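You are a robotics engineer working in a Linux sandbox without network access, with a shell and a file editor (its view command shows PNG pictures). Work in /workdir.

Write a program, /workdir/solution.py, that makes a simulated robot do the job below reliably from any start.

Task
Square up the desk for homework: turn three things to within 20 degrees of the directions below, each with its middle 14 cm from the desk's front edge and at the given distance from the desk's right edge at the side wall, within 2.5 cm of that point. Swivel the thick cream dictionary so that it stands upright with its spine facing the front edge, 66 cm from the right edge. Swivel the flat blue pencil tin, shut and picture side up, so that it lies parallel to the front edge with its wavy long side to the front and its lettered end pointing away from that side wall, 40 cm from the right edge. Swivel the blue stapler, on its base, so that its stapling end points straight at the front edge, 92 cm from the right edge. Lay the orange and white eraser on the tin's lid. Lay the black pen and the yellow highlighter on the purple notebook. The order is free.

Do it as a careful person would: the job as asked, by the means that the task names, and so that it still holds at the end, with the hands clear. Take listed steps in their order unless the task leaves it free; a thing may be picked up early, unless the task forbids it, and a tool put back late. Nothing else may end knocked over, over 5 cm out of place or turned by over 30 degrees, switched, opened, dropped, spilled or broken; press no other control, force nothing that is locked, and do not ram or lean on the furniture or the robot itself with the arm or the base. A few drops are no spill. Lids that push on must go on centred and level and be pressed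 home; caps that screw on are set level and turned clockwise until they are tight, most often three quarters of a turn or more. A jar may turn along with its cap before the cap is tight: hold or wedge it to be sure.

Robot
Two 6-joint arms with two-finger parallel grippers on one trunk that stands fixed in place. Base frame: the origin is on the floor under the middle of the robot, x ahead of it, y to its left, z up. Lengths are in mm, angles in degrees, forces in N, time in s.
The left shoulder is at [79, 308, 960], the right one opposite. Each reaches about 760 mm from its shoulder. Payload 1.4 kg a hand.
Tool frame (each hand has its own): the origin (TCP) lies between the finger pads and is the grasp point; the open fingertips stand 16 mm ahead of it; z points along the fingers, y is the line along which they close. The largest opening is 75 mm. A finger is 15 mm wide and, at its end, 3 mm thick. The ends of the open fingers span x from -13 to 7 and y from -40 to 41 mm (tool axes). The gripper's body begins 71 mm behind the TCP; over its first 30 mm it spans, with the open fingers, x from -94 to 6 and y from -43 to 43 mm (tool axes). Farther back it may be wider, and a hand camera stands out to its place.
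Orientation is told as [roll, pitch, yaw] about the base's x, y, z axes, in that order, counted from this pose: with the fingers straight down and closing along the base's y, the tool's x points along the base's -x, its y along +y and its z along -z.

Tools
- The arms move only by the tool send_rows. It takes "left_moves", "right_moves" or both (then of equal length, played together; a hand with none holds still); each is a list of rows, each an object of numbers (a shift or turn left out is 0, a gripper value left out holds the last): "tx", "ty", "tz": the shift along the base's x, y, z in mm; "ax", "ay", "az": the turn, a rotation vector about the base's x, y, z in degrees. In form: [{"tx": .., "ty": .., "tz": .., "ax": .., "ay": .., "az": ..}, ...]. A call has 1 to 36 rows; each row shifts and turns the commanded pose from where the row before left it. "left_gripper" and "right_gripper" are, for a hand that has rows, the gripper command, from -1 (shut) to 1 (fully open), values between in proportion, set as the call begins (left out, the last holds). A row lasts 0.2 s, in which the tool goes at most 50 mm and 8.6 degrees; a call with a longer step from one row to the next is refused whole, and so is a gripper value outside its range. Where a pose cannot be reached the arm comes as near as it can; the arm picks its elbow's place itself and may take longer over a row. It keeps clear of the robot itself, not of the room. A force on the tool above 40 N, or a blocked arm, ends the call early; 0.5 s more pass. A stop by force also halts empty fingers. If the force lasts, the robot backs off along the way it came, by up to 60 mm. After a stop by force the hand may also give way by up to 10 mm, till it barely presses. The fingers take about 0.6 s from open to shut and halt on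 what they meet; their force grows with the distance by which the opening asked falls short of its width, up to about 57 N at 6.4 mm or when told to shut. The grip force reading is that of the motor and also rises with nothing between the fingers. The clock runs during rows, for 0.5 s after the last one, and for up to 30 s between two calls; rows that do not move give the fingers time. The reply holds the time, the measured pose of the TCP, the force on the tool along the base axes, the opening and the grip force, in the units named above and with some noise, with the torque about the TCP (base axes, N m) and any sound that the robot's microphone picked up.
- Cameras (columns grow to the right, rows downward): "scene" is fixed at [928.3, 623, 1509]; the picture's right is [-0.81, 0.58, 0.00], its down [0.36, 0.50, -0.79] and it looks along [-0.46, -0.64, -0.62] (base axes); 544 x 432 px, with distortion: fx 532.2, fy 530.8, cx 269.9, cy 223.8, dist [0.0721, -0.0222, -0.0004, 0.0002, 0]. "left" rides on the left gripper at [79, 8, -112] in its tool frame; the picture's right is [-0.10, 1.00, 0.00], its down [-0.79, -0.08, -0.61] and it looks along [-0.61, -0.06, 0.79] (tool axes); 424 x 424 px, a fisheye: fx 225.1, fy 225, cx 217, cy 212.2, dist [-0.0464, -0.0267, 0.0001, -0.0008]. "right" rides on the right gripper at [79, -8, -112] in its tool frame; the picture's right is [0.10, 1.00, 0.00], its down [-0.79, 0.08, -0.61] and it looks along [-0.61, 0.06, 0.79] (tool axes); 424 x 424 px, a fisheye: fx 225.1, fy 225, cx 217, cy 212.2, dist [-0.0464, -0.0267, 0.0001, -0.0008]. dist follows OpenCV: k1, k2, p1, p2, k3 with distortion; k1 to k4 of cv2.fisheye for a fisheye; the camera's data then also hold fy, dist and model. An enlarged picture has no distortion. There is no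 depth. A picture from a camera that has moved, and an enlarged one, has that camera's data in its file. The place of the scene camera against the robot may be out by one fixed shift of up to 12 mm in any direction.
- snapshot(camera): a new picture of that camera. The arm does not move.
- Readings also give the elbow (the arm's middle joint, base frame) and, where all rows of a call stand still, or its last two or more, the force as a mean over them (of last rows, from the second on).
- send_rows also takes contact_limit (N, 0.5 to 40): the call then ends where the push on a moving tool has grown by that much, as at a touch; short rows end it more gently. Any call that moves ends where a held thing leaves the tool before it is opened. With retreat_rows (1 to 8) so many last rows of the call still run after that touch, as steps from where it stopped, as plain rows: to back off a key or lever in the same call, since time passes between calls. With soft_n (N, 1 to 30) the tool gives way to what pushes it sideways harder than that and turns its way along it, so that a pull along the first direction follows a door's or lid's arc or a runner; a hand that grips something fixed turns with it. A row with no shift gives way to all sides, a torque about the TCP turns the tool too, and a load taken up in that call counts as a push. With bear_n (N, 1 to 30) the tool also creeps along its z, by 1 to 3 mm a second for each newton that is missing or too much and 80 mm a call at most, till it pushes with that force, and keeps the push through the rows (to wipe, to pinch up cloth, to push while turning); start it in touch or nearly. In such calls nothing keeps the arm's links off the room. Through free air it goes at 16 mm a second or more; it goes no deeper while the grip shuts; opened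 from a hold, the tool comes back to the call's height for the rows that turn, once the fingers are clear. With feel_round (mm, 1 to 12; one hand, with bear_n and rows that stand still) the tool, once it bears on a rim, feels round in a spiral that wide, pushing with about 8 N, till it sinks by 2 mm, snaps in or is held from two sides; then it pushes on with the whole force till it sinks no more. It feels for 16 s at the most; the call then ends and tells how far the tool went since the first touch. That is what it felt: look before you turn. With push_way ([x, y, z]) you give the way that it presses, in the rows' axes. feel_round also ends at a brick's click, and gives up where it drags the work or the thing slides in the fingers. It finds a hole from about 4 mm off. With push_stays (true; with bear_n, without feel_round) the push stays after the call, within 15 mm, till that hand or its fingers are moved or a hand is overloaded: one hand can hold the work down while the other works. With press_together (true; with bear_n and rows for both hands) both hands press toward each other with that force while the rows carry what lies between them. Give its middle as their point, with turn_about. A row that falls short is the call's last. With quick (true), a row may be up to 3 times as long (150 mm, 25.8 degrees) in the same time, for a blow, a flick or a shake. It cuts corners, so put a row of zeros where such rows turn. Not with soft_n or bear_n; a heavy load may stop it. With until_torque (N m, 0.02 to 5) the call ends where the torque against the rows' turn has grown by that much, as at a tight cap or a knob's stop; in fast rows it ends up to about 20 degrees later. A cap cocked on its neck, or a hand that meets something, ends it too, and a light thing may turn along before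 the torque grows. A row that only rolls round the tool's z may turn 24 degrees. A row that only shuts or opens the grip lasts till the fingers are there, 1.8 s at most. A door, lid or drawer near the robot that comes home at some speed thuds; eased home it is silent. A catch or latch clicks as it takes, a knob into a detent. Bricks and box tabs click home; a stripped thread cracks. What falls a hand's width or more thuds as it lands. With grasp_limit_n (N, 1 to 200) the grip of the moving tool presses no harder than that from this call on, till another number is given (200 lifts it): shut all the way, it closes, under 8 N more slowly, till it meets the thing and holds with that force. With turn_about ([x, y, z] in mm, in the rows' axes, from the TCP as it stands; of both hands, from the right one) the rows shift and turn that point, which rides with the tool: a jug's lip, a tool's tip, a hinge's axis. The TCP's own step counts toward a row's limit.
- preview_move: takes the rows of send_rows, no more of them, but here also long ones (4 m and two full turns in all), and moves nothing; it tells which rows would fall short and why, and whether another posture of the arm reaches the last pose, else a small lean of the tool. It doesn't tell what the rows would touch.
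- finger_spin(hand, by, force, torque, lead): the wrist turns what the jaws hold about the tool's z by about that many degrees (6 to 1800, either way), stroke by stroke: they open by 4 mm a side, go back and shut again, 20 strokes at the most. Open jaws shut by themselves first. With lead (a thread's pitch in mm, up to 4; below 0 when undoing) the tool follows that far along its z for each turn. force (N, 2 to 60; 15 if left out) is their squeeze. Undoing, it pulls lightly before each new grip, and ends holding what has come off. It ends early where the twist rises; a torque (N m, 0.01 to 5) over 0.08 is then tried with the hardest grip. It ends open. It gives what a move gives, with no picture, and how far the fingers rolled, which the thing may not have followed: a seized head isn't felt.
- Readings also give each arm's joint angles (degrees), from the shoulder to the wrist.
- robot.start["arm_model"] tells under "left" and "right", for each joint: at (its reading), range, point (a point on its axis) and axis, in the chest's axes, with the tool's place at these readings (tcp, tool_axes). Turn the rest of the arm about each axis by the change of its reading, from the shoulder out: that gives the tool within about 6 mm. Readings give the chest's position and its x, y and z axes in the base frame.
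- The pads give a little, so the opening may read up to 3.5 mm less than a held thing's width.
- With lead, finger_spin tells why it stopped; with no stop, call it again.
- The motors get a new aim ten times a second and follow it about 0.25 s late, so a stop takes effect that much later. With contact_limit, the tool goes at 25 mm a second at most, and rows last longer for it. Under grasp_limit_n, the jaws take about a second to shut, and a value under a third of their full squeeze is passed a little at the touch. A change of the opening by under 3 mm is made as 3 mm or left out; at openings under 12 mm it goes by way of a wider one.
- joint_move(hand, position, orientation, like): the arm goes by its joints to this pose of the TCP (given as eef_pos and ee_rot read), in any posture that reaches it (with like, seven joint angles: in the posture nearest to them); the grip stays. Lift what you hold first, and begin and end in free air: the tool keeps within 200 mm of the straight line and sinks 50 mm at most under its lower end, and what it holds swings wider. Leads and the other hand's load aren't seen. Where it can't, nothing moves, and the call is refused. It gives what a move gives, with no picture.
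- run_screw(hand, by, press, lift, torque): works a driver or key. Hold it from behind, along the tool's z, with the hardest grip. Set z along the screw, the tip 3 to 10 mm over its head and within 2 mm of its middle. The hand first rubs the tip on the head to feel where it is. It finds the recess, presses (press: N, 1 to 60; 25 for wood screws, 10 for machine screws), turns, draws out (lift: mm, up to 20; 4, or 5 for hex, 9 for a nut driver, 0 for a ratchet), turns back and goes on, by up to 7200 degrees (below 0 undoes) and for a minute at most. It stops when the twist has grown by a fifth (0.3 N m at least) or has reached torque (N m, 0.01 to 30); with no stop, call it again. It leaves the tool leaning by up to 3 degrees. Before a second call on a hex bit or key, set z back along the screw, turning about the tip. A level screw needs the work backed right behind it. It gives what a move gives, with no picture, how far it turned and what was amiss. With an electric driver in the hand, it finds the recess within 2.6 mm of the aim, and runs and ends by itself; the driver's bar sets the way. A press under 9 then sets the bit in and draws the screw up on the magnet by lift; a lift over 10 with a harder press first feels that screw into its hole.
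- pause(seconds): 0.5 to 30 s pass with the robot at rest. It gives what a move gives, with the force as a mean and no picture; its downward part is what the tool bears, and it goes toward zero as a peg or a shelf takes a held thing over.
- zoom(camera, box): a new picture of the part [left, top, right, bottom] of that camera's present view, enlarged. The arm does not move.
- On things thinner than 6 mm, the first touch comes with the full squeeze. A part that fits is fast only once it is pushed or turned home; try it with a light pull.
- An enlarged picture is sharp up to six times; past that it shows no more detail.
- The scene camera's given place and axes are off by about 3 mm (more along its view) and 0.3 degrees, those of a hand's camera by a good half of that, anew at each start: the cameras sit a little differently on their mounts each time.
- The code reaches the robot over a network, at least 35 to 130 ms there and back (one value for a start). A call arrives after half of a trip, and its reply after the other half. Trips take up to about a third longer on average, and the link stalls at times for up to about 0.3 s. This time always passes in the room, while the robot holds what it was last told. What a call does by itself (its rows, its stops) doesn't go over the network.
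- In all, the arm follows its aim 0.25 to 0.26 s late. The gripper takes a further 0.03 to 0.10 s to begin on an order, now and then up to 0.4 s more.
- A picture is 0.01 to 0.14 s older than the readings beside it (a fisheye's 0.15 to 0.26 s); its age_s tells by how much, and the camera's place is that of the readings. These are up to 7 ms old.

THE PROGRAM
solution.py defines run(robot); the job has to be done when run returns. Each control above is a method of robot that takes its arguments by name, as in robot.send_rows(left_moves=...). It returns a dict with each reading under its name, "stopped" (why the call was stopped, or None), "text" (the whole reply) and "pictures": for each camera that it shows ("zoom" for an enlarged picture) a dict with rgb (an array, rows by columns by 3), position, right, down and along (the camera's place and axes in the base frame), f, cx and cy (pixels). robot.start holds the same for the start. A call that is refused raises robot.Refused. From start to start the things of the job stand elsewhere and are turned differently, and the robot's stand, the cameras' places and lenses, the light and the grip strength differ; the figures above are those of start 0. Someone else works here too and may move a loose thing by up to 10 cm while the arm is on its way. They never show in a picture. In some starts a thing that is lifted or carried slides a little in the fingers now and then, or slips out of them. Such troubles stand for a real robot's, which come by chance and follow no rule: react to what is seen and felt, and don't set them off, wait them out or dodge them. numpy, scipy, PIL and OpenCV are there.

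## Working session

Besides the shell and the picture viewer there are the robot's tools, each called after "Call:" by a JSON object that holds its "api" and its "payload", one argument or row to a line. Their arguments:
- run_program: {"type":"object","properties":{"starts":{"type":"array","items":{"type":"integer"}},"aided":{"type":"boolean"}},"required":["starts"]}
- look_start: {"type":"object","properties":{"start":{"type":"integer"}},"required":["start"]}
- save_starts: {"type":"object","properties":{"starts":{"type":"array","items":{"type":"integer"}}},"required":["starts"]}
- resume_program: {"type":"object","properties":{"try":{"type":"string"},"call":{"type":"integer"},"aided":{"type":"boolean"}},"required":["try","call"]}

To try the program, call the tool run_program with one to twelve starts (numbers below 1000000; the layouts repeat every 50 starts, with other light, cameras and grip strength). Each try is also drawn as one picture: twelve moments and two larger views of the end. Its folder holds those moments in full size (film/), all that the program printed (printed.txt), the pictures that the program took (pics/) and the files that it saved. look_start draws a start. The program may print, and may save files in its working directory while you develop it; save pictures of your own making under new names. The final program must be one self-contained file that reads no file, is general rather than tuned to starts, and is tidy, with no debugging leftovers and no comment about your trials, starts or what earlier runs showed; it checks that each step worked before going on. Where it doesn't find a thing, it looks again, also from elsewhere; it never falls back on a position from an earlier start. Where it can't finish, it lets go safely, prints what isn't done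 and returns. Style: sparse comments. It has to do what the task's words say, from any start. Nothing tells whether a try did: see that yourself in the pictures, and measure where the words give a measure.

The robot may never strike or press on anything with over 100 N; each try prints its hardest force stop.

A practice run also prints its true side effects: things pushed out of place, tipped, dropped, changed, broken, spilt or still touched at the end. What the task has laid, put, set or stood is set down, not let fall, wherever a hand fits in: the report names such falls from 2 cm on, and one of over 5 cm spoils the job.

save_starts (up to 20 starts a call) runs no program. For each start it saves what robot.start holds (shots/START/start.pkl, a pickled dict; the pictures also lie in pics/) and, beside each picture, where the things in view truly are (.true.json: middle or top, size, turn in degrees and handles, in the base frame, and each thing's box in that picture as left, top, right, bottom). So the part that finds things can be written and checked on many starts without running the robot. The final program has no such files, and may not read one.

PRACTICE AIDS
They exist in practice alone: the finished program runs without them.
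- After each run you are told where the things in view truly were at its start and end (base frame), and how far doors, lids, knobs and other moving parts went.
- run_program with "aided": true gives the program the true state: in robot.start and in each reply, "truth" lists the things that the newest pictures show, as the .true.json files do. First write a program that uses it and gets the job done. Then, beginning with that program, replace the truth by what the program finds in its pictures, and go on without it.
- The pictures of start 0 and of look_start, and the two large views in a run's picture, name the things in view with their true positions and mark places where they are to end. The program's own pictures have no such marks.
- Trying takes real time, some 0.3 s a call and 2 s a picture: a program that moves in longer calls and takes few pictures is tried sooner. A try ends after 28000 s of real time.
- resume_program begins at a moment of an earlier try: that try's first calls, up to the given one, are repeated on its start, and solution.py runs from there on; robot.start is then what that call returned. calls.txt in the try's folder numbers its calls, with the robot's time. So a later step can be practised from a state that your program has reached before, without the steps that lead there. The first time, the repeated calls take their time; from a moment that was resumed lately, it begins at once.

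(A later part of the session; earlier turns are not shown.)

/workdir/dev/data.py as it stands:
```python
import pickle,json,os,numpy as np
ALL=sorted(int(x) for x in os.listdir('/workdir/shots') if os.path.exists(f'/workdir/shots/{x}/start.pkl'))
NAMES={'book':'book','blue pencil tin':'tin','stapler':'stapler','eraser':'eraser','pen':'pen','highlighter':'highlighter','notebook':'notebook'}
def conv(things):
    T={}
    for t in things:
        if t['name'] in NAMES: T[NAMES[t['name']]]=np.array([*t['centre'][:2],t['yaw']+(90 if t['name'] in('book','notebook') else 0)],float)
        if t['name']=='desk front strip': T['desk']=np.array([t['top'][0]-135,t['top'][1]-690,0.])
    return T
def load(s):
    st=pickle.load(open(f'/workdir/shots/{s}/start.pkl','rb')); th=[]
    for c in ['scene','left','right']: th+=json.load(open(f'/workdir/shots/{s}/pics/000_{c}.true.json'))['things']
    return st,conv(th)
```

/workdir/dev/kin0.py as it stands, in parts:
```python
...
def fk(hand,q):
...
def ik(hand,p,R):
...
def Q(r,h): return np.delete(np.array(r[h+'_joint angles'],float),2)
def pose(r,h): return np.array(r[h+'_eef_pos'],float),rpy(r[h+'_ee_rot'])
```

View /workdir/v/m.png

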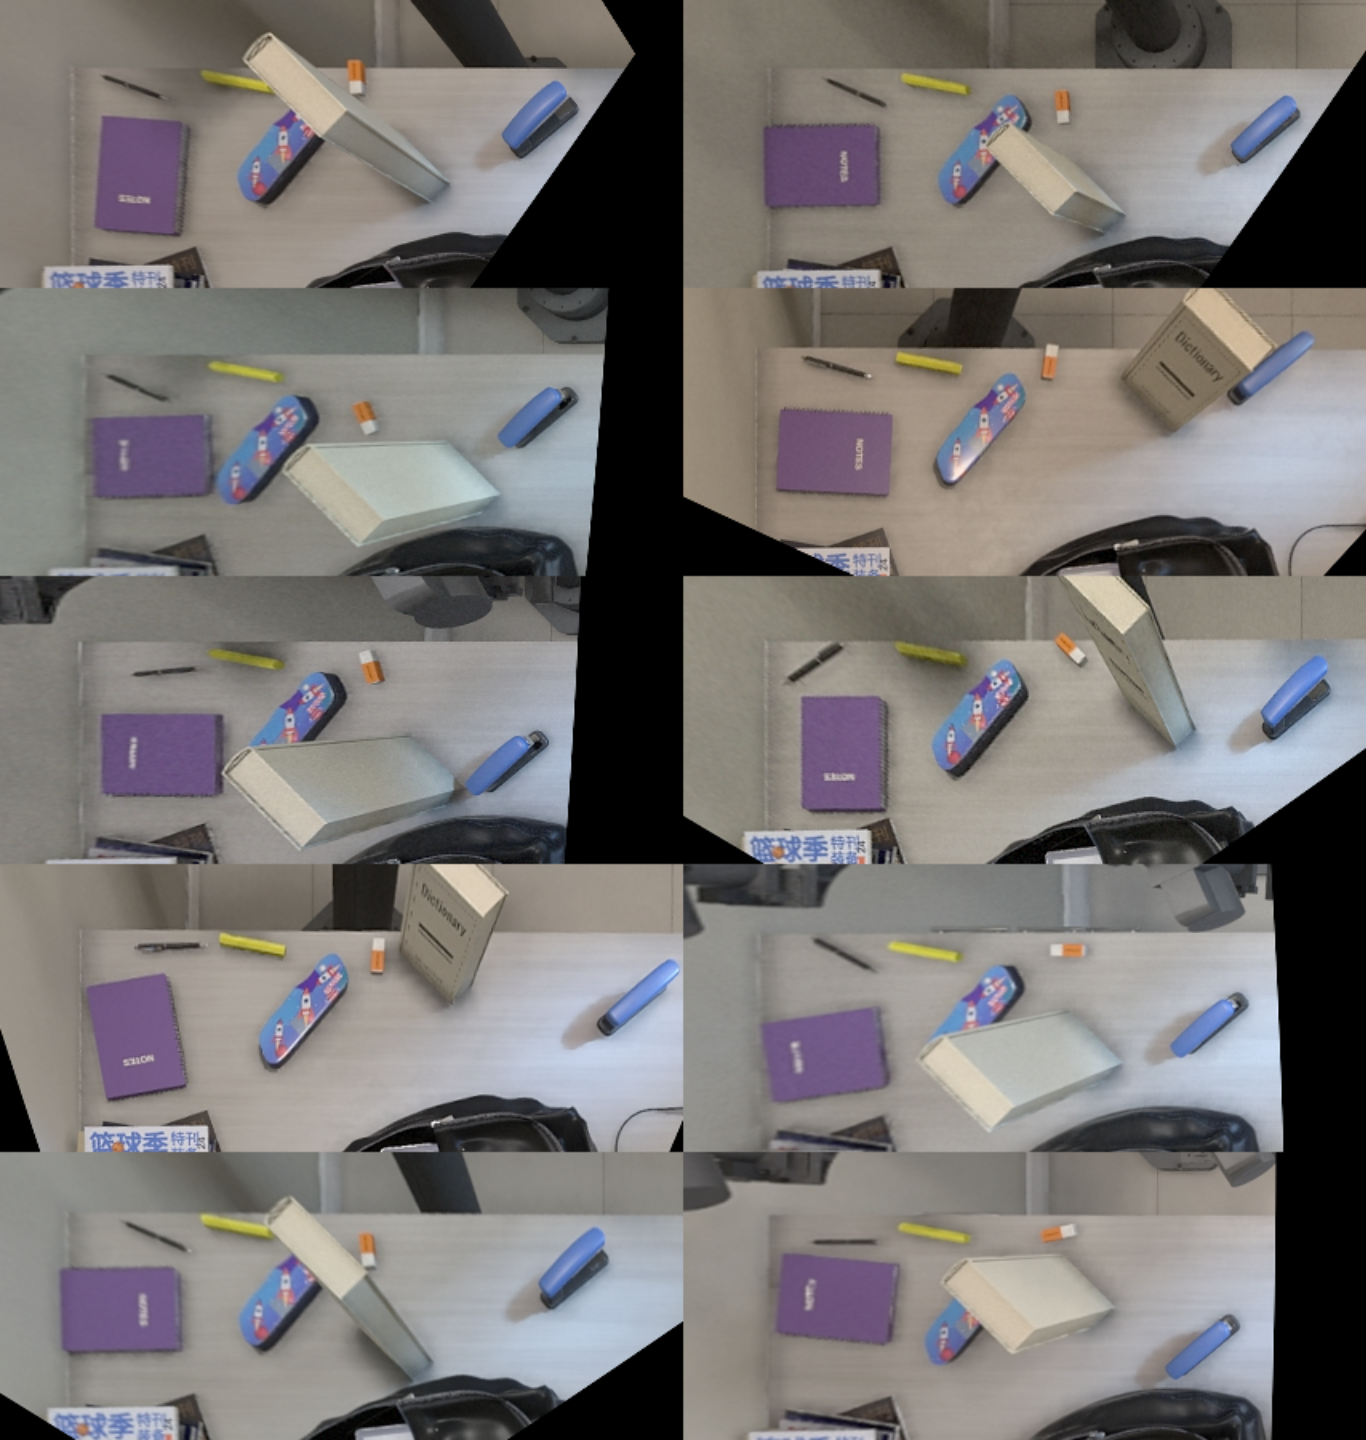

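```bash
cd /workdir/dev; cat > p0_base.py <<'E'
"""Square up the desk: swivel the dictionary, tin and stapler into place and lay the small things on top."""
import cv2
import numpy as np
from scipy.spatial import ConvexHull
from scipy.spatial.transform import Rotation

DESK_Z = 780.0
UP = np.array([0.0, 0.0, 1.0])
DOWN = np.diag([-1.0, 1.0, -1.0])


# ---------------------------------------------------------------- geometry

def turn(v):
    return cv2.Rodrigues(np.radians(np.asarray(v, float)))[0]


def turn_of(R):
    return Rotation.from_matrix(R).as_rotvec(degrees=True)


def about_z(a):
    c, s = np.cos(np.radians(a)), np.sin(np.radians(a))
    return np.array([[c, -s, 0], [s, c, 0], [0, 0, 1]])


def wrap(a, period=360.0):
    return (a + period / 2) % period - period / 2


def unit(v):
    return v / (np.linalg.norm(v, axis=-1, keepdims=True) + 1e-9)


def box(x0, x1, y0, y1, z0, z1):
    return np.array([(x, y, z) for x in (x0, x1) for y in (y0, y1) for z in (z0, z1)], float)


def rod(half, radius, sides):
    a = (np.arange(sides) + 0.5) * 2 * np.pi / sides
    r = radius / np.cos(np.pi / sides)
    return np.array([(x, r * np.sin(t), radius - r * np.cos(t)) for x in (-half, half) for t in a])


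def flat(outline, z):
    return np.c_[np.array(outline, float), np.full(len(outline), float(z))]


def placed(points, pose, z=0.0):
    return points @ about_z(pose[2]).T + [pose[0], pose[1], DESK_Z + z]


def relative(points, pose, z=0.0):
    return (points - np.array([pose[0], pose[1], DESK_Z + z])) @ about_z(pose[2])


def faces(points):
    return np.unique(ConvexHull(points).equations.round(4), axis=0)


def along_edges(starts, ends, step):
    """Points about step apart on the given segments, with their directions."""
    length = np.linalg.norm(ends - starts, axis=1)
    total = np.cumsum(length)
    n = max(2, int(total[-1] / step))
    s = (np.arange(n) + 0.5) * total[-1] / n
    i = np.searchsorted(total, s)
    way = unit(ends - starts)[i]
    return ends[i] - way * (total[i] - s)[:, None], way


def blocked(eye, points, planes, grow=0.0):
    """Which of the lines from eye to the points pass through a convex body."""
    n, room = planes[:, :3], grow - planes[:, 3] - planes[:, :3] @ eye
    rate = (points - eye) @ n.T
    t = room / np.where(np.abs(rate) < 1e-9, 1e-9, rate)
    enter = np.where(rate < 0, t, 0.0).max(-1)
    leave = np.where(rate >= 0, t, 1.0).min(-1)
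    return np.maximum(enter, 0.0) < np.minimum(leave, 1.0)
E
cat > p1_shapes.py <<'E'


# ---------------------------------------------------------------- what things look like
# Each shape has its middle at the origin, its length along x and its foot at z = 0.
# The dictionary's spine, the tin's lettering and the stapler's mouth are at -x.

TIN_LID = [(-115, -12), (-112, -20), (-105, -26), (-98, -28.5), (-87, -30), (-76, -30), (-64, -27.3), (-53, -26.7),
           (-42, -28), (-18, -34), (-10, -34), (15, -31.3), (51, -32.5), (71, -30.5), (86, -27.3), (93, -23.5),
           (103, -11), (112, 4), (115, 14), (112.5, 23), (106, 29.5), (99, 32), (76, 34), (-82, 34), (-92, 30.7),
           (-98, 26.5), (-106, 13.5), (-113, -3)]
COVER = [(-105, -71), (-102, -74), (102, -74), (105, -71), (105, 71), (102, 74), (-102, 74), (-105, 71)]
# Sections of the stapler's blue shell: x, half width, lower edge, crown.
SHELL = [(-70, 9, 41, 50), (-65, 15, 40, 54), (-45, 17, 36, 54), (10, 17, 27, 47), (58, 16, 20, 37), (66, 12, 20, 30)]


def shell(sections):
    return np.array([(x, side * w * a, low + (top - low) * b) for x, w, low, top in sections
                     for a, b in ((1, 0), (0.97, 0.5), (0.75, 0.85), (0.3, 1)) for side in (-1, 1)])


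class Shape:
    def __init__(self, cue, size, skin, level, solid=True, ends=360):
        self.cue, self.size, self.skin, self.level, self.solid, self.ends = cue, size, skin, level, solid, ends
        self.body = box(-size[0] / 2, size[0] / 2, -size[1] / 2, size[1] / 2, 0, size[2])
        self.planes = faces(self.body)

    def contour(self, eye, step):
        """Points and directions (anticlockwise from above) of the coloured part's rim, as seen from eye."""
        ring = self.skin
        if self.solid:
            drop = np.maximum(eye[2] - ring[:, 2:], 1.0)
            ring = ring[cv2.convexHull(((ring[:, :2] - eye[:2]) / drop).astype(np.float32), returnPoints=False)[:, 0]]
        return along_edges(ring, np.roll(ring, -1, 0), step)


class EraserShape(Shape):
    def contour(self, eye, step):
        points, ways = super().contour(eye, step)
        free = (points[:, 0] < 5) | (points[:, 2] > 11)
        return points[free], ways[free]


class BookShape(Shape):
    def contour(self, eye, step):
        low, top = self.skin, self.skin + UP * self.size[2]
        side = np.roll(low, -1, 0) - low
        seen = np.einsum('ij,ij->i', np.cross(side, UP), eye - low) > 0
        rim = seen | (eye[2] > top[0, 2])
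        upright = seen != np.roll(seen, 1)
        upright |= seen & (np.abs(low[:, 1]) > 25)
        starts = np.r_[low[seen], top[rim], low[upright]]
        ends = np.r_[(low + side)[seen], (top + side)[rim], top[upright]]
        return along_edges(starts, ends, step * 1.5)


class DeskShape(Shape):
    def contour(self, eye, step):
        front = np.geomspace(100, 1300, 130) - 90
        side = np.linspace(10, 330, 45)
        points = np.r_[np.c_[0 * front, front, 0 * front], np.c_[side, 0 * side, 0 * side]]
        return points, np.r_[np.tile([0.0, -1, 0], (len(front), 1)), np.tile([1.0, 0, 0], (len(side), 1))]


SHAPES = {
    'desk': DeskShape('any', (1, 1, 1), None, 0),
    'book': BookShape('any', (150, 52, 215),
                      flat([(-69.5, -26), (75, -26), (75, 26), (-69.5, 26), (-74.5, 10), (-74.5, -10)], 0), 215),
    'notebook': Shape('purple', (210, 152, 13), flat(COVER, 13), 13, solid=False, ends=180),
    'tin': Shape('blue', (230, 68, 25), flat(TIN_LID, 23), 24, solid=False),
    'stapler': Shape('blue', (150, 38, 56), shell(SHELL), 42),
    'highlighter': Shape('yellow', (120, 17, 17), rod(60, 8.5, 8), 9, ends=180),
    'eraser': EraserShape('orange', (62, 22, 12), box(-31, 7, -11.2, 11.2, 0, 12.2), 9),
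    'pen': Shape('dark', (142, 11, 10), rod(58, 5, 12), 5, ends=180),
}

# The gripper in its tool frame. A finger is given outward from its pad.
FINGER = np.array([(-4, 0, 17), (3, 0, 17), (-4, 4, 17), (3, 4, 17), (7, 0, 0), (2, 0, -58), (2, 31, -58),
                   (-50, 0, -70), (-50, 38, -70), (-20, 0, 0)], float)
PALM = box(-94, 3, -66, 66, -200, -60)


def gripper_planes(width):
    return [faces((FINGER + [0, width / 2, 0]) * [1, side, 1]) for side in (-1, 1)] + [faces(PALM)]
E
cat > p2_view.py <<'E'


# ---------------------------------------------------------------- pictures

def white_balance(rgb):
    px = rgb.reshape(-1, 3).astype(np.float32)
    px = px[px.mean(1) > np.percentile(px.mean(1), 55)]
    return 1 / np.median(px / px.mean(1, keepdims=True), axis=0)


class View:
    """A picture with the camera that took it. tool is the gripper's pose in that camera's frame."""

    def __init__(self, picture, gain, tool=None, width=75.0):
        self.rgb = picture['rgb'].astype(np.float32) * gain.astype(np.float32)
        self.size = np.array(self.rgb.shape[1::-1])
        self.f = np.array([picture['f'], picture.get('fy', picture['f'])])
        self.c = np.array([picture['cx'], picture['cy']])
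        self.model, self.dist = picture.get('model'), picture.get('dist')
        u, _, v = np.linalg.svd(np.stack([picture['right'], picture['down'], picture['along']], 1))
        self.pos, self.R = np.array(picture['position'], float), u @ v
        self.tool = tool
        self.gripper = gripper_planes(width) if tool else []
        self.maps = {}

    def pixels(self, q):
        if self.model == 'fisheye':
            r = np.hypot(q[..., 0], q[..., 1]) + 1e-9
            t = np.minimum(np.arctan2(r, q[..., 2]), 1.3)
            n = q[..., :2] * (t * np.polyval([*self.dist[::-1], 1], t * t) / r)[..., None]
        else:
            n = q[..., :2] / np.maximum(q[..., 2:], 1.0)
            if self.model:
                k1, k2, p1, p2, k3 = self.dist
                x, y = n[..., 0], n[..., 1]
                r2 = np.minimum(x * x + y * y, 1.5)
                n = n * np.polyval([k3, k2, k1, 1], r2)[..., None] + np.stack(
                    [2 * p1 * x * y + p2 * (r2 + 2 * x * x), p1 * (r2 + 2 * y * y) + 2 * p2 * x * y], -1)
        return n * self.f + self.c

    def project(self, points):
        return self.pixels((points - self.pos) @ self.R)

    def shows(self, points, uv=None):
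        uv = self.project(points) if uv is None else uv
        ok = ((uv > 3) & (uv < self.size - 4)).all(-1)
        if self.model == 'fisheye':
            ok &= np.linalg.norm(uv - self.c, axis=-1) < 216
        if self.tool:
            at, axes = self.tool
            eye, points = -at @ axes, ((points - self.pos) @ self.R - at) @ axes
            for planes in self.gripper:
                ok &= ~blocked(eye, points, planes, 2.5)
        return ok

    def cue(self, name):
        """Channels that rise inside a thing of that colour and are level on anything grey."""
        if name not in self.maps:
            r, g, b = np.moveaxis(cv2.GaussianBlur(self.rgb, (0, 0), 0.7), -1, 0)
            self.maps[name] = {
                'light': lambda: np.maximum(np.maximum(r, g), b) + 12,
                'yellow': lambda: np.minimum(r, g) - b,
                'orange': lambda: r - (g + b) / 2,
                'purple': lambda: (r + b) / 2 - g,
                'blue': lambda: np.maximum(b - r, 0.7 * (r - g)),
                'dark': lambda: -(r + g + b) / 3,
                'any': lambda: np.stack([(r + g + b) / 3, r + g - 2 * b], -1),
            }[name]()
        return self.maps[name]

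    def likeness(self, name):
        """0 to 1: how much each pixel has that colour."""
        key = name + '?'
        if key not in self.maps:
            r, g, b = np.moveaxis(cv2.GaussianBlur(self.rgb, (0, 0), 0.8), -1, 0) / self.cue('light')
            self.maps[key] = {
                'yellow': lambda: ramp(np.minimum(r, g) - b, 0.2, 0.4) * ramp(g - r, -0.25, -0.12),
                'orange': lambda: ramp(r - b, 0.3, 0.48) * ramp(r - g, 0.18, 0.3) * ramp(g - b, 0.03, 0.14),
                'purple': lambda: ramp(np.minimum(r, b) - g, 0.04, 0.13) * ramp(b - r, -0.05, 0.05),
                'blue': lambda: ramp(b - r, 0.3, 0.45) * ramp(g - r, -0.05, 0.05),
                'gaudy': lambda: ramp(np.maximum(b - r, r - g), 0.25, 0.42),
            }[name]()
        return self.maps[key]


def ramp(v, low, high):
    return np.clip((v - low) / (high - low), 0, 1).astype(np.float32)


def sample(image, uv):
    uv = np.asarray(uv, np.float32)
    if uv.ndim == 2:
        return sample(image, uv[None])[0]
    return cv2.remap(image, uv[..., 0], uv[..., 1], cv2.INTER_LINEAR, borderMode=cv2.BORDER_REPLICATE)


def find_edges(view, cue, uv, normals, reach):
    """How far along each normal the picture's edge lies, and how distinct it is (0 to 1)."""
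    t = np.arange(-reach - 2, reach + 3, dtype=float)
    tangents = normals[:, ::-1] * [1, -1]
    line = uv[:, None] + t[None, :, None] * normals[:, None]
    image = view.cue(cue)
    profile = sum(sample(image, line + k * tangents[:, None]) for k in (-1.3, 0, 1.3)) / 3
    light = sample(view.cue('light'), line)
    light = np.maximum(light[:, :-2], light[:, 2:])
    fall = profile[:, :-2] - profile[:, 2:]
    fall = np.linalg.norm(fall, axis=-1) * 1.8 if cue == 'any' else np.maximum(fall, 0)
    strength = fall / light
    mid = fall[:, 1:-1]
    score = np.where((mid >= fall[:, :-2]) & (mid >= fall[:, 2:]), np.sqrt(strength[:, 1:-1]), 0)
    if reach > 4 and cue not in ('any', 'dark'):
        like = sample(view.likeness('gaudy' if cue == 'blue' else cue), np.concatenate(
            [line[:, 2:-2] + k * normals[:, None] for k in (-2.5, 3, 7)]))
        inside, outside, beyond = np.split(like, 3)
        score = score * (0.1 + inside) * (1.1 - np.maximum(outside, beyond))
    score = score * np.exp(-(t[2:-2] / reach) ** 2)
    rows, i = np.arange(len(uv)), score.argmax(1)
    a, b, c = (fall[rows, i + k] for k in range(3))
    offset = t[i + 2] + np.clip((a - c) / np.minimum(2 * (a - 2 * b + c), -1e-6), -0.6, 0.6)
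    return offset, ramp(strength[rows, i + 1], 0.035, 0.11) * (score[rows, i] > 0)


class Mark:
    """A thing as one picture sees it."""

    def __init__(self, name, pose, z=0.0):
        self.name, self.shape, self.pose, self.z = name, SHAPES[name], np.array(pose, float), z
        self.count, self.seen, self.support = 0, 0.0, 0.0

    def hides(self, view, points, grow=2.0):
        if self.name == 'desk':
            return np.zeros(points.shape[:-1], bool)
        return blocked(relative(view.pos, self.pose, self.z), relative(points, self.pose, self.z),
                       self.shape.planes, grow)

    def measure(self, view, others, reach):
        eye = relative(view.pos, self.pose, self.z)
        points, ways = self.shape.contour(eye, np.clip(3.5 * np.linalg.norm(eye) / view.f[0], 2.0, 6.0))
        world = placed(points, self.pose, self.z)
        uv = view.project(world)
        ok = view.shows(world, uv)
        for other in others:
            if other is not self and (other.z + other.shape.size[2] > self.z + self.shape.level + 1):
                ok &= ~other.hides(view, world)
        self.count, self.seen, self.support = int(ok.sum()), ok.mean(), 0.0
        if self.count < 6:
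            return None
        step = view.project(placed(points + ways, self.pose, self.z))[ok] - uv[ok]
        normals = unit(step)[:, ::-1] * [-1, 1]
        offset, weight = find_edges(view, self.shape.cue, uv[ok], normals, reach)
        self.support = float(np.mean(weight * np.exp(-(offset / 2.2) ** 2)))
        return points[ok], uv[ok] + offset[:, None] * normals, normals, weight


def fit(view, marks, prior, reaches, bystanders=()):
    """Move the camera and the marks until their contours lie on the picture's edges.
    The unknowns are the camera's shift and turn, then x, y and yaw of each mark; prior is their covariance.
    Returns their change and their new covariance."""
    pos, R, poses = view.pos, view.R, [m.pose.copy() for m in marks]
    stiffness = np.linalg.inv(prior)
    x, H = np.zeros(len(prior)), stiffness
    for reach in reaches:
        found = [m.measure(view, [*marks, *bystanders], reach) for m in marks]
        for scale in (0.6, 0.35, 0.25):
            H, g = stiffness.copy(), -stiffness @ x
            for k, (m, edges) in enumerate(zip(marks, found)):
                if edges is None:
                    continue
                points, target, normals, weight = edges
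                world = placed(points, m.pose, m.z)
                uv = view.project(world)
                slope = np.stack([((view.project(world + 0.1 * e) - uv) * normals).sum(1) * 10 for e in np.eye(3)], 1)
                spin = np.radians(np.cross(world - view.pos, slope))
                swivel = np.radians(np.cross(world - [*m.pose[:2], 0], slope))[:, 2:]
                J = np.c_[-slope, -spin, slope[:, :2], swivel]
                miss = ((target - uv) * normals).sum(1)
                noise = 0.6 ** 2 + (0.5 * np.linalg.norm(slope, axis=1)) ** 2
                w = weight / (1 + miss ** 2 / (noise + (scale * reach) ** 2)) ** 2
                w = w / (noise + (0.15 * reach) ** 2) / (1 + len(w) / 40)
                i = np.r_[0:6, 6 + 3 * k:9 + 3 * k]
                H[np.ix_(i, i)] += (J.T * w) @ J
                g[i] += J.T @ (w * miss)
            x = x + np.linalg.solve(H, g)
            view.pos, view.R = pos + x[:3], turn(x[3:6]) @ R
            for k, m in enumerate(marks):
                m.pose = poses[k] + x[6 + 3 * k:9 + 3 * k]
    for m in marks:
        m.measure(view, [*marks, *bystanders], 4)
    return x, np.linalg.inv(H)
E
cat > vis.py <<'E'
exec(''.join(open(f'/workdir/dev/{n}.py').read() for n in ('p0_base','p1_shapes','p2_view')))
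import pickle,kin0
from data import *
np.set_printoptions(suppress=True,linewidth=200,precision=1)
def draw(view,marks,k=2,mask=False):
    im=np.clip(255*(view.rgb/255)**.75,0,255).astype(np.uint8)[:,:,::-1]; im=cv2.resize(im,None,fx=k,fy=k,interpolation=cv2.INTER_CUBIC)
    for m in marks:
        e=m.measure(view,marks,4)
        if e is None: continue
        uv=view.project(placed(e[0],m.pose,m.z))
        for a,b,w in zip(uv,e[1],e[3]):
            good=w>.5 and np.linalg.norm(a-b)<1.5
            cv2.circle(im,tuple(int(round(v)) for v in (a+.5)*k-.5),1,(0,255,0) if good else (0,0,255),-1)
    return im
def truthmarks(T):
    T={k:v.copy() for k,v in T.items()}
    off={'highlighter':(5.5,0),'pen':(-4,1.0),'notebook':(0,-3.5),'tin':(0,1.0)}
    for k,o in off.items():
        if k in T: T[k][:2]+=(about_z(T[k][2])@[*o,0])[:2]
    return [Mark(k,v) for k,v in T.items()]
def handview(pic,h,r,gain):
    p,R=kin0.pose(r,h); v=View(pic,gain); return View(pic,gain,((p-v.pos)@v.R,v.R.T@R),r[h+'_gripper_width'])
def tile(ims,n):
    h=max(i.shape[0] for i in ims); w=max(i.shape[1] for i in ims); ims=[cv2.copyMakeBorder(i,0,h-i.shape[0],0,w-i.shape[1],0) for i in ims]
    ims+= [ims[0]*0]*(-len(ims)%n)
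    return np.vstack([np.hstack(ims[i:i+n]) for i in range(0,len(ims),n)])
E
cat > t1.py <<'E'
from vis import *
ims=[];out=[]
for s in (1,2):
    L=pickle.load(open(f'../runs/003_start{s}/log.pkl','rb')); st=L[0][3]; T=conv(st['truth'])
    seq=[('right',st,st['pictures']['right']),('left',st,st['pictures']['left'])]
    for t,h,c,r in L:
        if t=='move': last=r
        if t=='snap': seq.append((h,last,r['pictures'][h]))
    for h,r,pic in seq:
        v=handview(pic,h,r,white_balance(st['pictures'][h]['rgb'])); M=truthmarks(T)
        x,S=fit(v,M,np.diag(np.r_[[15]*3,[4]*3,[.7,.7,.4]*len(M)])**2,(30,20,12,8,5,3,3))
        p,R=kin0.pose(r,h); pt=v.pos+v.R@v.tool[0]; Rt=v.R@v.tool[1]
        print(s,h[0],kin0.Q(r,h).round(0),'dp',pt-p,'dr',turn_of(Rt@R.T),'dq',kin0.ik(h,pt,Rt)-kin0.Q(r,h),'sd',np.sqrt(np.diag(S))[:6].max().round(1),round(sum(m.support*m.count for m in M)/sum(m.count for m in M),2))
        ims.append(draw(v,M,1)); out.append((s,h,kin0.Q(r,h),p,R,v.pos,v.R,v.tool,S[:6,:6]))
pickle.dump(out,open('poses.pkl','wb'))
cv2.imwrite('../v/m.png',tile([ims[i] for i in (0,1,2,3,4,14,15,16,26,27,40,41)],4))
E
python3 t1.py
```

```text
1 r [  2.  -5. 106.  80.  90.   2.] dp [2.7 7.1 4.9] dr [-2.4 -3.2  1.6] dq [ 3.7 -2.   0.2 -1.2  2.6  2. ] sd 1.6 0.86
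1 l [-17.   6.  94.  80.  91. -16.] dp [-6.  -1.1 -8. ] dr [-0.5 -4.5 -0.7] dq [-1.  -5.2  6.7 -5.7 -1.8 -1.7] sd 2.0 0.83
1 r [ 13.  15. 119.   9.  73. -22.] dp [-0.6  2.3 10. ] dr [-2.  -3.6  0.6] dq [ 1.5 -2.7  2.  -2.   2.6 -1. ] sd 1.1 0.85
1 r [ 1. 32. 88. 57. 93. 47.] dp [0.2 3.8 3.5] dr [-2.5 -3.4  2.2] dq [ 1.7 -3.   3.5 -3.8  2.6 -0.7] sd 1.2 0.9
1 r [ 10.  13. 120.  16.  99.  16.] dp [-1.8  2.1  9.3] dr [-2.  -3.6  0.9] dq [ 1.6 -3.2  3.1 -3.3  2.5 -0.9] sd 0.8 0.88
1 r [ 16.  25. 101.  16. 115.  28.] dp [-4.4  4.2 10.5] dr [-2.  -3.1  0.7] dq [ 1.6 -2.8  3.5 -3.7  2.7 -1.2] sd 1.8 0.94
1 r [ -9.   1. 119.  48.  52. -70.] dp [-0.  -1.4  7.5] dr [-3.2 -3.6  1.4] dq [ 1.1 -3.3  1.5 -1.4  2.5 -1.2] sd 1.5 0.9
1 r [ -6. -14. 138.  20.  68. -28.] dp [-3.1 -0.9 13.1] dr [-3.4 -3.2  0.4] dq [ 1.6 -4.5  1.   0.4  3.2 -0.9] sd 1.2 0.86
1 r [ 21.  29.  82.  55. 123.  66.] dp [-1.4  7.8  6.2] dr [-1.7 -2.8  1.4] dq [ 2.  -1.8  2.2 -2.4  2.7 -0.1] sd 1.3 0.92
1 r [ 17.  10. 107.  43. 116.  50.] dp [-1.7  8.4  8.2] dr [-1.7 -3.2  1.3] dq [ 2.6 -2.3  1.8 -1.9  2.9  0.3] sd 1.1 0.88
1 r [  3.   1. 128.  38. 111.  57.] dp [-0.4  3.3  7.5] dr [-2.1 -3.   1.6] dq [ 2.  -3.3  2.  -1.6  2.3 -0.2] sd 1.2 0.82
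1 r [  2.  33.  88.  33.  63. -44.] dp [-1.2  2.3  6. ] dr [-1.6 -4.1  0.9] dq [ 0.9 -3.4  4.8 -5.   1.6 -1. ] sd 1.7 0.91
1 r [  9.  13. 114.  30. 129.  58.] dp [-3.3  4.  10. ] dr [-1.9 -2.7  1.1] dq [ 1.7 -3.   2.7 -2.4  2.4 -0.5] sd 0.9 0.86
1 r [ -3.  29.  84.  53.  63. -62.] dp [1.3 0.6 4.8] dr [-2.  -3.7  1.6] dq [ 0.7 -3.   3.6 -3.8  1.5 -1.4] sd 2.0 0.9
1 l [-0. 20. 97. 47. 89. -4.] dp [-6.4 -1.2 -0.4] dr [-1.2 -4.   0.7] dq [-0.4 -4.7  6.9 -6.1 -1.1  0.7] sd 2.1 0.79
1 l [-22.  18.  97.  31.  87.  -5.] dp [ 2.   4.5 -3. ] dr [ 0.7  0.2 -0.8] dq [-0.3  0.9 -0.5 -0.4  0.1 -1.3] sd 6.6 0.9
1 l [-18.  21. 100.  36.  72. -38.] dp [-4.   7.  -6.1] dr [-0.3 -4.1 -0.7] dq [-2.  -2.5  6.  -6.8 -2.6 -1.9] sd 1.7 0.75
1 l [-25. -15. 141.  28.  54. -51.] dp [ 3.9 -0.2 -3.7] dr [ 0.4 -4.2 -1.4] dq [-0.8 -1.1  3.2 -5.2 -2.3 -1.6] sd 2.0 0.79
1 l [-24.  -7. 121.  41.  68. -39.] dp [-9.2  7.8 -1.3] dr [ 0.6 -4.4 -0.6] dq [-3.4 -4.2  5.1 -4.  -3.  -3.2] sd 1.9 0.82
1 l [-10.  21.  99.  42.  65. -52.] dp [-0.6  6.  -8.5] dr [-1.9 -4.2 -1.4] dq [-2.2 -1.6  5.4 -6.3 -3.7 -2.7] sd 1.3 0.74
1 l [-32.   7. 114.  36.  63. -47.] dp [-4.2  4.1 -2.7] dr [ 0.9 -3.8 -1. ] dq [-1.8 -2.3  4.3 -4.6 -2.4 -2.3] sd 2.2 0.79
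1 l [-19.  31.  79.  66.  58. -82.] dp [ -5.    8.9 -10.2] dr [-1.6 -5.   0. ] dq [-2.7 -3.4  8.4 -7.6 -3.4 -2.8] sd 1.9 0.84
1 l [-12.  16. 106.  40.  95.  14.] dp [-0.9  3.5 -3. ] dr [-2.1 -1.9 -0.8] dq [-1.8 -0.9  2.1 -2.6 -3.2 -1.7] sd 3.7 0.7
1 l [ -2.  41.  62.  60.  84. -20.] dp [-4.   9.3 -9.3] dr [-4.1 -5.2 -1.1] dq [ -2.8  -6.1  13.1 -11.5  -5.5  -2.4] sd 2.0 0.89
1 l [-23.  -6. 126.  42.  60. -58.] dp [-3.5  5.3 -2.7] dr [ 0.3 -4.1 -0.9] dq [-2.4 -2.7  4.  -3.5 -2.5 -3.1] sd 2.2 0.8
1 l [-19.   7. 105.  60.  80. -51.] dp [-0.3  5.8 -6.7] dr [-0.7 -3.2 -0.8] dq [-1.9 -1.8  3.6 -4.1 -2.1 -2.5] sd 2.8 0.84
2 r [25.  6. 94. 80. 90. 25.] dp [-0.   6.7  3.3] dr [-2.9 -3.8 -2.1] dq [ 3.3 -1.2  0.1 -0.7  4.4  5.3] sd 1.7 0.91
2 l [-28.   5.  96.  79.  91. -28.] dp [ 14.7  -9.7 -22.6] dr [-2.6  0.3  1. ] dq [ 1.7  3.3  1.6 -3.4 -2.2  2.6] sd 2.6 0.83
2 r [ -5.  26.  84.  54.  87. -11.] dp [-4.6  1.9  5.5] dr [-3.1 -2.2 -2.5] dq [ 1.5 -3.3  3.9 -2.9  4.   3.1] sd 1.4 0.93
2 r [  1.  30.  85.  49.  70. -50.] dp [-4.8 -2.1  3.5] dr [-3.  -1.6 -2.9] dq [ 1.2 -3.1  3.9 -3.3  4.1  3.1] sd 1.1 0.91
2 r [ -2.   9. 111.  45. 116.  56.] dp [0.4 4.5 7.9] dr [-2.8 -3.8 -1.9] dq [ 2.4 -2.6  2.2 -1.6  3.9  3.8] sd 1.5 0.85
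2 r [  0.  40.  74.  54.  66. -62.] dp [-2.9 -3.4  2.8] dr [-3.3 -1.1 -2.5] dq [ 0.9 -2.5  3.4 -3.   4.   2.8] sd 1.2 0.82
2 r [ 10.  29.  89.  39. 113.  43.] dp [-2.6  6.9  7.6] dr [-2.  -4.1 -2.7] dq [ 2.3 -2.7  3.5 -2.8  4.6  3.8] sd 0.9 0.87
2 r [ 12.  27.  95.  44. 112.  56.] dp [-0.6  5.7  6.7] dr [-2.4 -4.1 -2.2] dq [ 2.3 -2.4  2.8 -2.3  4.4  3.9] sd 0.8 0.89
2 r [-1. 28. 91. 50. 91.  3.] dp [-3.1  2.5  4.9] dr [-3.3 -2.6 -2.1] dq [ 1.7 -3.2  3.7 -2.9  4.   3. ] sd 1.1 0.91
2 r [11. 28. 87. 41. 95. 10.] dp [-4.5  4.3  5.3] dr [-1.8 -3.1 -3.2] dq [ 1.9 -2.9  3.8 -3.1  4.4  3.7] sd 1.0 0.97
2 r [  2.   3. 134.  15.  64. -39.] dp [-6.1 -1.7  3.7] dr [-2.4 -1.4 -3.2] dq [ 1.8 -3.5  2.9 -1.9  4.6  3.4] sd 1.3 0.92
2 r [  2.   9. 110.  38.  91.   1.] dp [-4.7  3.1  6. ] dr [-2.4 -2.8 -3.1] dq [ 2.1 -3.4  2.9 -2.   4.4  3.8] sd 1.1 0.92
2 r [  5.  33.  96.  13.  66. -27.] dp [-5.4 -0.2  3.3] dr [-1.3 -1.4 -3.5] dq [ 1.1 -2.8  4.1 -3.7  4.   2.8] sd 1.1 0.86
2 r [ -2.  48.  64.  56.  61. -67.] dp [-2.7  1.   1.4] dr [-3.8 -0.4 -1.9] dq [ 1.5 -2.3  3.2 -2.7  4.4  2.8] sd 1.0 0.8
2 l [-22.  10. 112.  30.  76. -26.] dp [  2.4   0.5 -13.3] dr [-2.8  1.   1. ] dq [-0.9  3.  -0.8 -0.5 -1.9  1.1] sd 2.2 0.66
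2 l [-18.  38.  61.  79.  84. -78.] dp [-6.2  4.7 -6. ] dr [-2.6 -0.1  2.4] dq [-1.8 -0.2  1.5 -0.6 -2.5  0.6] sd 7.2 0.86
2 l [-16.  41.  64.  72.  89. -14.] dp [  0.9  -0.3 -17.2] dr [-3.7 -1.1  1.4] dq [-1.4  0.5  3.1 -3.6 -3.8  0.2] sd 3.9 0.74
2 l [-22.  13. 110.  42.  76. -41.] dp [  3.6 -13.  -10.2] dr [-2.2  1.2  1.3] dq [ 1.5  2.  -0.  -0.7 -0.9  3.2] sd 1.9 0.71
2 l [-25.  18. 103.  35.  84. -13.] dp [  6.5   4.8 -23.1] dr [-6.4  0.2 -1.8] dq [-2.9  6.  -3.1  0.5 -7.  -2.1] sd 5.9 0.67
2 l [-26.  18.  99.  50.  73. -51.] dp [  5.9  -8.8 -11.6] dr [-2.4  1.3  1.2] dq [ 1.   2.6 -0.9 -0.3 -1.1  2.6] sd 1.9 0.72
2 l [-20.  48.  55.  58.  80. -28.] dp [-3.3  0.6 -9.6] dr [-3.1  0.3  2.1] dq [-1.1  0.7  0.8 -0.6 -2.2  2. ] sd 4.1 0.77
2 l [-17.  -0. 130.  15.  87.  -4.] dp [ 18.6   8.8 -17.7] dr [-5.3  0.9 -3.4] dq [-3.6  8.2 -5.3  0.  -7.9 -3.1] sd 4.3 0.68
2 l [-22.  40.  66.  40.  68. -29.] dp [ -2.7   1.9 -11.3] dr [-4.   0.2  1.5] dq [-1.3  0.9  1.2 -1.4 -2.9  2.4] sd 3.6 0.77
2 l [-15.  12. 109.  28.  96.   9.] dp [-2.7 -4.7  1.4] dr [-1.9  3.8  2.9] dq [ 0.5  2.5 -4.9  7.   0.8  3.5] sd 3.5 0.73
2 l [-18.  43.  66.  43.  84. -10.] dp [-1.1 -9.2 -7.9] dr [ 2.  -1.   1.3] dq [ 1.7 -2.4  6.3 -5.5  3.   1.9] sd 3.6 0.78
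2 l [-22.  56.  37.  76.  54. -72.] dp [ 1.9 -0.8 -9.5] dr [-2.4  2.5  1.4] dq [ -0.2   6.5 -10.3   6.   -1.1   1.7] sd 2.0 0.79
```

View /workdir/v/m.png

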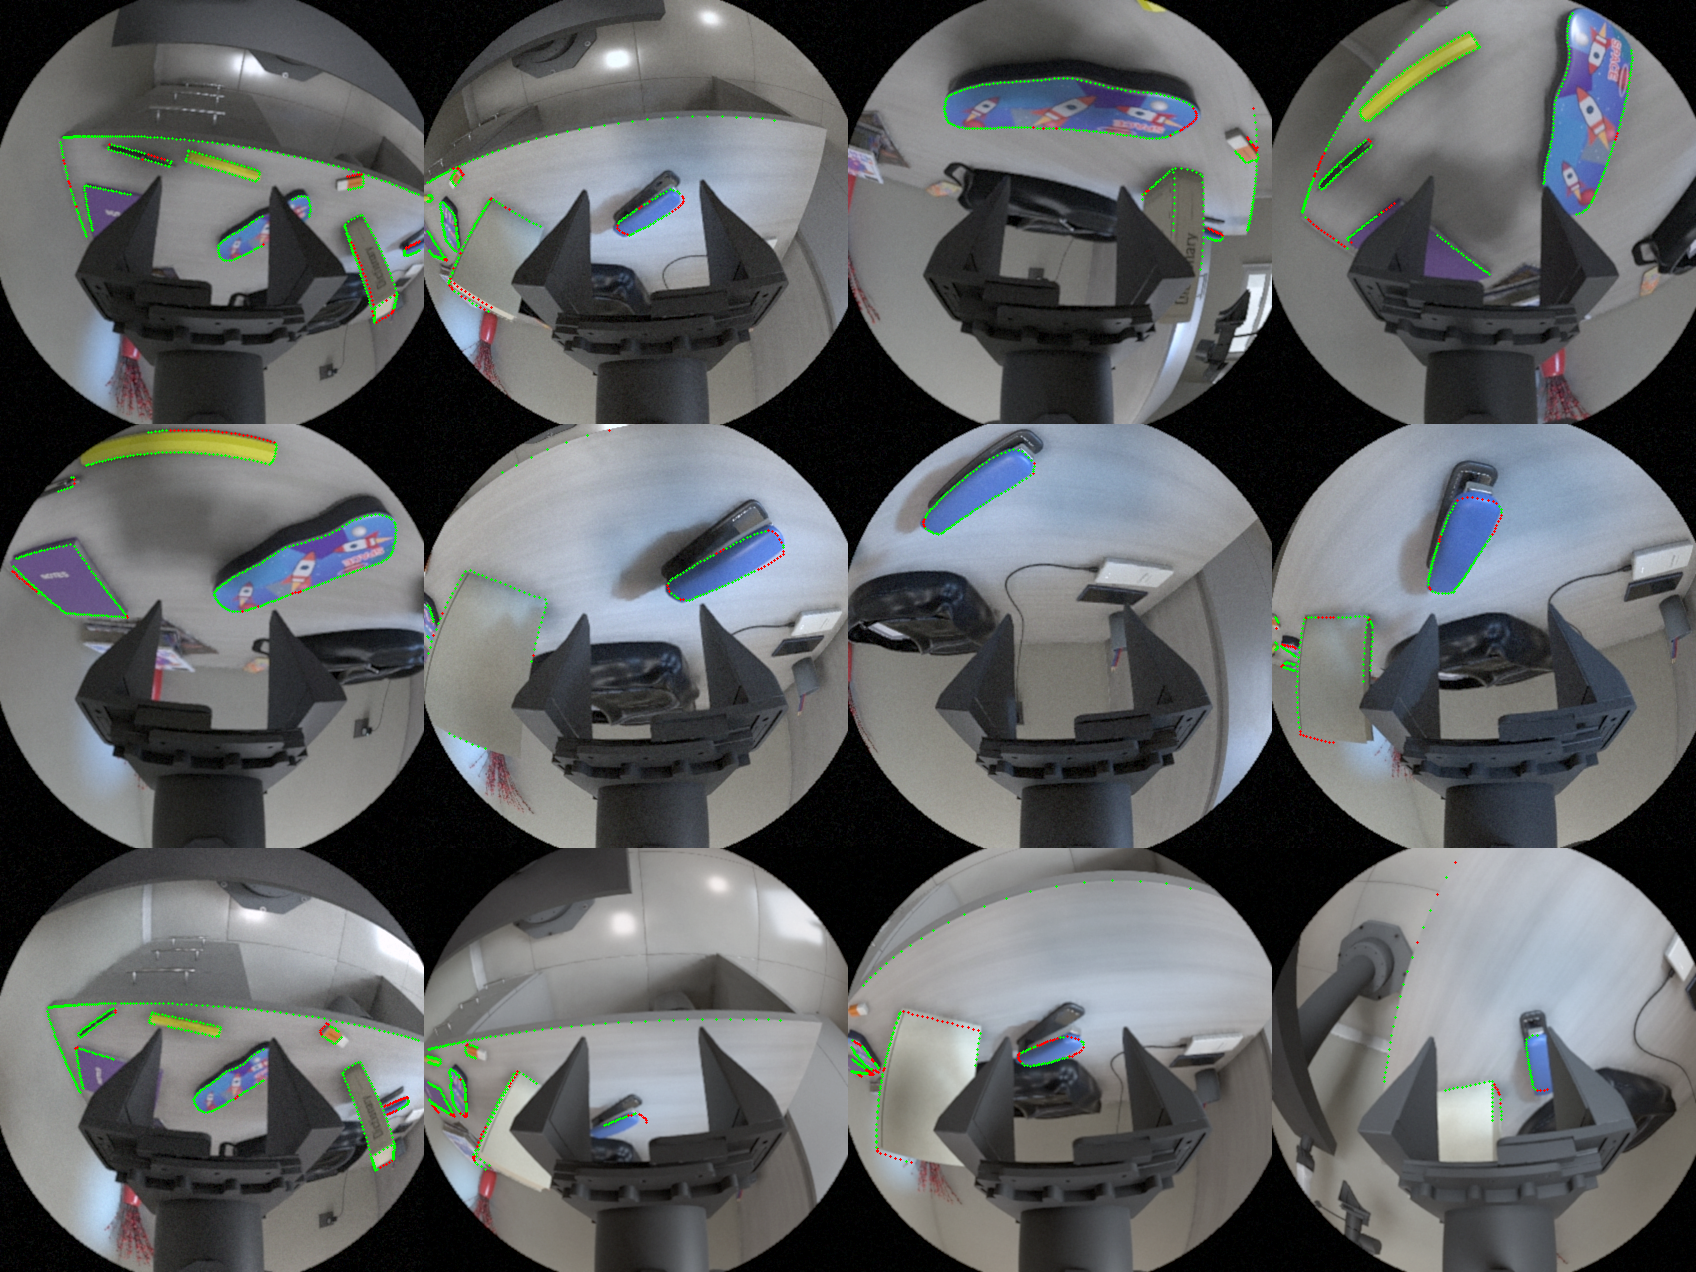

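```bash
cd /workdir/dev; cat > t2.py <<'E'
from vis import *
from scipy.optimize import least_squares
D=pickle.load(open('poses.pkl','rb'))
def torques(h,q):
    # gravity torque on joints 2..5 (N m), rough masses
    def H(q):
        p,R=kin0.fk(h,q); a=np.radians(q); e=264*np.cos(a[1]); k=e+252*np.cos(a[1]+a[2]-.24)
        return 9.81e-3*(1.5*e/2+1.0*(e+k)/2+.5*k+1.0*(p-120*R[:,2]-40*R[:,0])[2])
    return np.array([(H(q+.1*e)-H(q))/np.radians(.1) for e in np.eye(6)])
for s in (1,2):
    d=[x for x in D if x[0]==s and x[1]=='right']
    for mode in ('off','off+flex'):
        def res(th,raw=False):
            o=[]
            for _,h,q,p,R,cp,cR,tool,S in d:
                dq=th[:6].copy()
                if mode!='off': dq[1:4]-=th[12:15]*torques(h,q)[1:4]
                p0,R0=kin0.fk(h,q); p1,R1=kin0.fk(h,q+dq); Rt=R1@R0.T@R; pt=p+p1-p0
                Rc=Rt@turn(th[9:12])@tool[1].T; pc=pt+Rt@th[6:9]-Rc@tool[0]
                e=np.r_[cp-pc,turn_of(cR@Rc.T)]
                o.append(np.r_[(cp+cR@tool[0])-(pc+Rc@tool[0]),e[3:]] if raw else np.linalg.solve(np.linalg.cholesky(S+np.diag([.3]*3+[.05]*3)**2),e))
            return np.array(o) if raw else np.r_[np.ravel(o),th[6:9]/1.5,th[9:12]/.2,th[12:]/1]
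        r=least_squares(res,np.zeros(15)); print(s,mode,r.x.round(2).tolist(),'chi',np.sqrt(np.mean(r.fun**2)).round(2),'rms',np.sqrt((res(r.x,True)**2).mean(0)).round(2).tolist())
print(torques('right',d[3][2]))
E
python3 t2.py
```

```text
1 off [1.05, -1.79, 2.29, -3.52, 1.71, -1.36, 0.89, 0.62, -6.61, 0.42, -0.2, -0.0, 0.0, 0.0, 0.0] chi 2.71 rms [1.58, 2.99, 3.58, 0.39, 0.36, 0.26]
1 off+flex [1.07, -3.86, 3.5, -3.32, 1.78, -1.27, 1.01, 1.01, -3.7, 0.36, -0.05, -0.01, 0.2, -0.19, 0.19] chi 1.9 rms [1.31, 2.75, 2.2, 0.37, 0.56, 0.23]
2 off [1.6, -1.33, 2.03, -2.87, 4.15, 3.15, 4.07, 0.89, -6.39, 0.02, -0.07, -0.02, 0.0, 0.0, 0.0] chi 2.03 rms [1.07, 2.39, 1.59, 0.23, 0.21, 0.26]
2 off+flex [1.61, -3.29, 2.61, -2.93, 4.05, 3.15, 3.88, 0.6, -3.89, 0.13, 0.14, -0.01, 0.15, -0.03, 0.19] chi 1.36 rms [0.7, 2.35, 0.74, 0.22, 0.25, 0.26]
[ 0.  -6.4 -5.  -0.3  0.2 -0. ]
```

```bash
cd /workdir/dev; cat > t2.py <<'E'
from vis import *
D=pickle.load(open('poses.pkl','rb'))
def torques(h,q):
    def H(q):
        p,R=kin0.fk(h,q); a=np.radians(q); e=264*np.cos(a[1]); k=e+252*np.cos(a[1]+a[2]-.24)
        return 9.81e-3*(1.5*e/2+1.0*(e+k)/2+.5*k+1.0*(p-120*R[:,2]-40*R[:,0])[2])
    return np.array([(H(q+.1*e)-H(q))/np.radians(.1) for e in np.eye(6)])
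def jac(h,q):
    p,R=kin0.fk(h,q); return np.array([np.r_[(lambda a:(a[0]-p))(kin0.fk(h,q+.01*e)),turn_of(kin0.fk(h,q+.01*e)[1]@R.T)] for e in np.eye(6)]).T*100
for s in (1,2):
    d=[x for x in D if x[0]==s and x[1]=='right']
    for mode in ('o','of','ow','ofw','ofwb','ofs','ofws'):
        A=[];B=[];W=[];qp=d[0][2]
        for _,h,q,p,R,cp,cR,tool,S in d:
            J=jac(h,q); t=torques(h,q); y=np.r_[cp+cR@tool[0]-p,turn_of(cR@tool[1]@R.T)]
            cols=[J*4,np.r_[R,0*R]*1.5,np.r_[0*R,R]*.2]
            if 'f' in mode: cols.append(-(J*t)[:,1:5]*[.2,.2,1,1])
            if 'w' in mode: cols.append(np.r_[np.eye(3),0*R]*15)
            if 'b' in mode: cols.append((J*np.sign(q-qp))[:,[0,4,5]]*.3)
            if 's' in mode: cols.append((J*np.sign(t))[:,[4]]*.3)
            qp=q; A.append(np.hstack(cols)); B.append(y)
            lever=cR@tool[0]; G=np.eye(6); G[:3,3:]=np.radians(np.cross(np.eye(3),lever).T)
            W.append(np.linalg.inv(np.linalg.cholesky(G@S@G.T+np.diag([.3]*3+[.05]*3)**2)))
        n=A[0].shape[1]; AA=np.vstack([w@a for w,a in zip(W,A)]+[np.eye(n)]); BB=np.r_[np.concatenate([w@b for w,b in zip(W,B)]),np.zeros(n)]
        th=np.linalg.lstsq(AA,BB,rcond=None)[0]; r=np.array([b-a@th for a,b in zip(A,B)])
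        print(s,mode,'off',(th[:6]*4),'rest',th[6:],'chi',np.sqrt(np.mean((AA@th-BB)**2)).round(2),'rms',np.sqrt((r**2).mean(0)).round(2).tolist())
E
python3 t2.py
```

```text
1 o off [ 1.  -1.8  2.3 -3.4  1.6 -1.3] rest [ 0.8  0.3 -4.4  2.3 -1.2 -0. ] chi 2.82 rms [1.61, 3.09, 3.62, 0.42, 0.38, 0.27]
1 of off [ 1.  -4.   3.4 -3.3  1.7 -1.2] rest [ 0.7  0.6 -2.2  2.1 -0.5 -0.1  1.  -0.7  0.3  0.2] chi 1.87 rms [1.35, 2.77, 2.32, 0.38, 0.58, 0.23]
1 ow off [ 0.2  0.4  0.3 -3.8  1.9 -1.9] rest [-0.   0.5 -2.1 -0.2 -0.6 -0.1 -0.9  0.4  0.4] chi 1.44 rms [0.63, 2.08, 1.45, 0.37, 0.31, 0.2]
1 ofw off [ 0.3 -0.7  0.3 -3.3  1.9 -1.9] rest [ 0.2  0.4 -1.  -0.1 -0.7 -0.1  0.3 -0.2  0.7  0.5 -0.8  0.4  0.2] chi 1.3 rms [0.74, 2.0, 1.58, 0.36, 0.36, 0.19]
1 ofwb off [ 0.3 -0.3  0.1 -3.4  1.9 -1.9] rest [ 0.2  0.4 -1.  -0.2 -0.7 -0.1  0.2 -0.1  0.6  0.6 -0.9  0.4  0.3 -0.3  0.2 -0.2] chi 1.15 rms [0.68, 1.87, 1.47, 0.34, 0.33, 0.2]
1 ofs off [ 1.1 -4.   3.3 -3.3  1.7 -1.2] rest [ 0.7  0.5 -2.3  2.2 -0.4 -0.1  1.  -0.7  0.3  0.8  0.4] chi 1.84 rms [1.33, 2.68, 2.32, 0.38, 0.57, 0.23]
1 ofws off [ 0.2 -0.6  0.4 -3.3  1.9 -1.9] rest [ 0.2  0.4 -1.  -0.2 -0.8 -0.1  0.3 -0.2  0.7  0.2 -0.8  0.4  0.2 -0.2] chi 1.29 rms [0.74, 2.01, 1.57, 0.35, 0.36, 0.19]
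2 o off [ 1.5 -1.4  2.  -2.9  4.   3.2] rest [ 2.9  0.8 -4.2  0.5 -0.5 -0.1] chi 2.19 rms [1.23, 2.44, 1.56, 0.26, 0.22, 0.28]
2 of off [ 1.5 -3.6  2.5 -2.9  3.8  3.2] rest [ 2.4  0.6 -1.8  0.9 -0.1 -0.   0.8  0.1  0.5  1.4] chi 1.35 rms [0.76, 2.39, 0.86, 0.22, 0.27, 0.25]
2 ow off [ 1.1 -0.   0.9 -3.2  4.1  2.9] rest [ 2.5  0.2 -2.7 -0.5 -0.   0.  -0.5  0.3  0.3] chi 1.38 rms [0.57, 1.47, 0.52, 0.21, 0.2, 0.26]
2 ofw off [ 1.1 -2.2  1.8 -3.   4.   2.9] rest [ 2.3  0.3 -1.6 -0.3 -0.7 -0.   0.5  0.2  0.3  1.7 -0.2  0.3  0.2] chi 1.15 rms [0.52, 1.72, 0.7, 0.2, 0.21, 0.23]
2 ofwb off [ 1.3 -1.2  0.7 -2.9  4.   3. ] rest [ 2.1  0.1 -1.7  0.1 -0.7  0.   0.3  0.4  0.4  1.5 -0.4  0.2  0.2 -0.5 -0.2 -0. ] chi 0.9 rms [0.6, 1.26, 0.59, 0.19, 0.18, 0.2]
2 ofs off [ 1.5 -3.6  2.5 -2.9  3.8  3.2] rest [ 2.4  0.6 -1.8  0.9 -0.1 -0.   0.8  0.   0.5  1.2 -0.1] chi 1.35 rms [0.76, 2.4, 0.86, 0.22, 0.27, 0.25]
2 ofws off [ 1.1 -2.2  1.8 -2.9  4.   2.8] rest [ 2.3  0.4 -1.6 -0.3 -0.7 -0.   0.5  0.1  0.3  1.3 -0.2  0.3  0.2 -0.2] chi 1.14 rms [0.51, 1.72, 0.7, 0.2, 0.21, 0.23]
```

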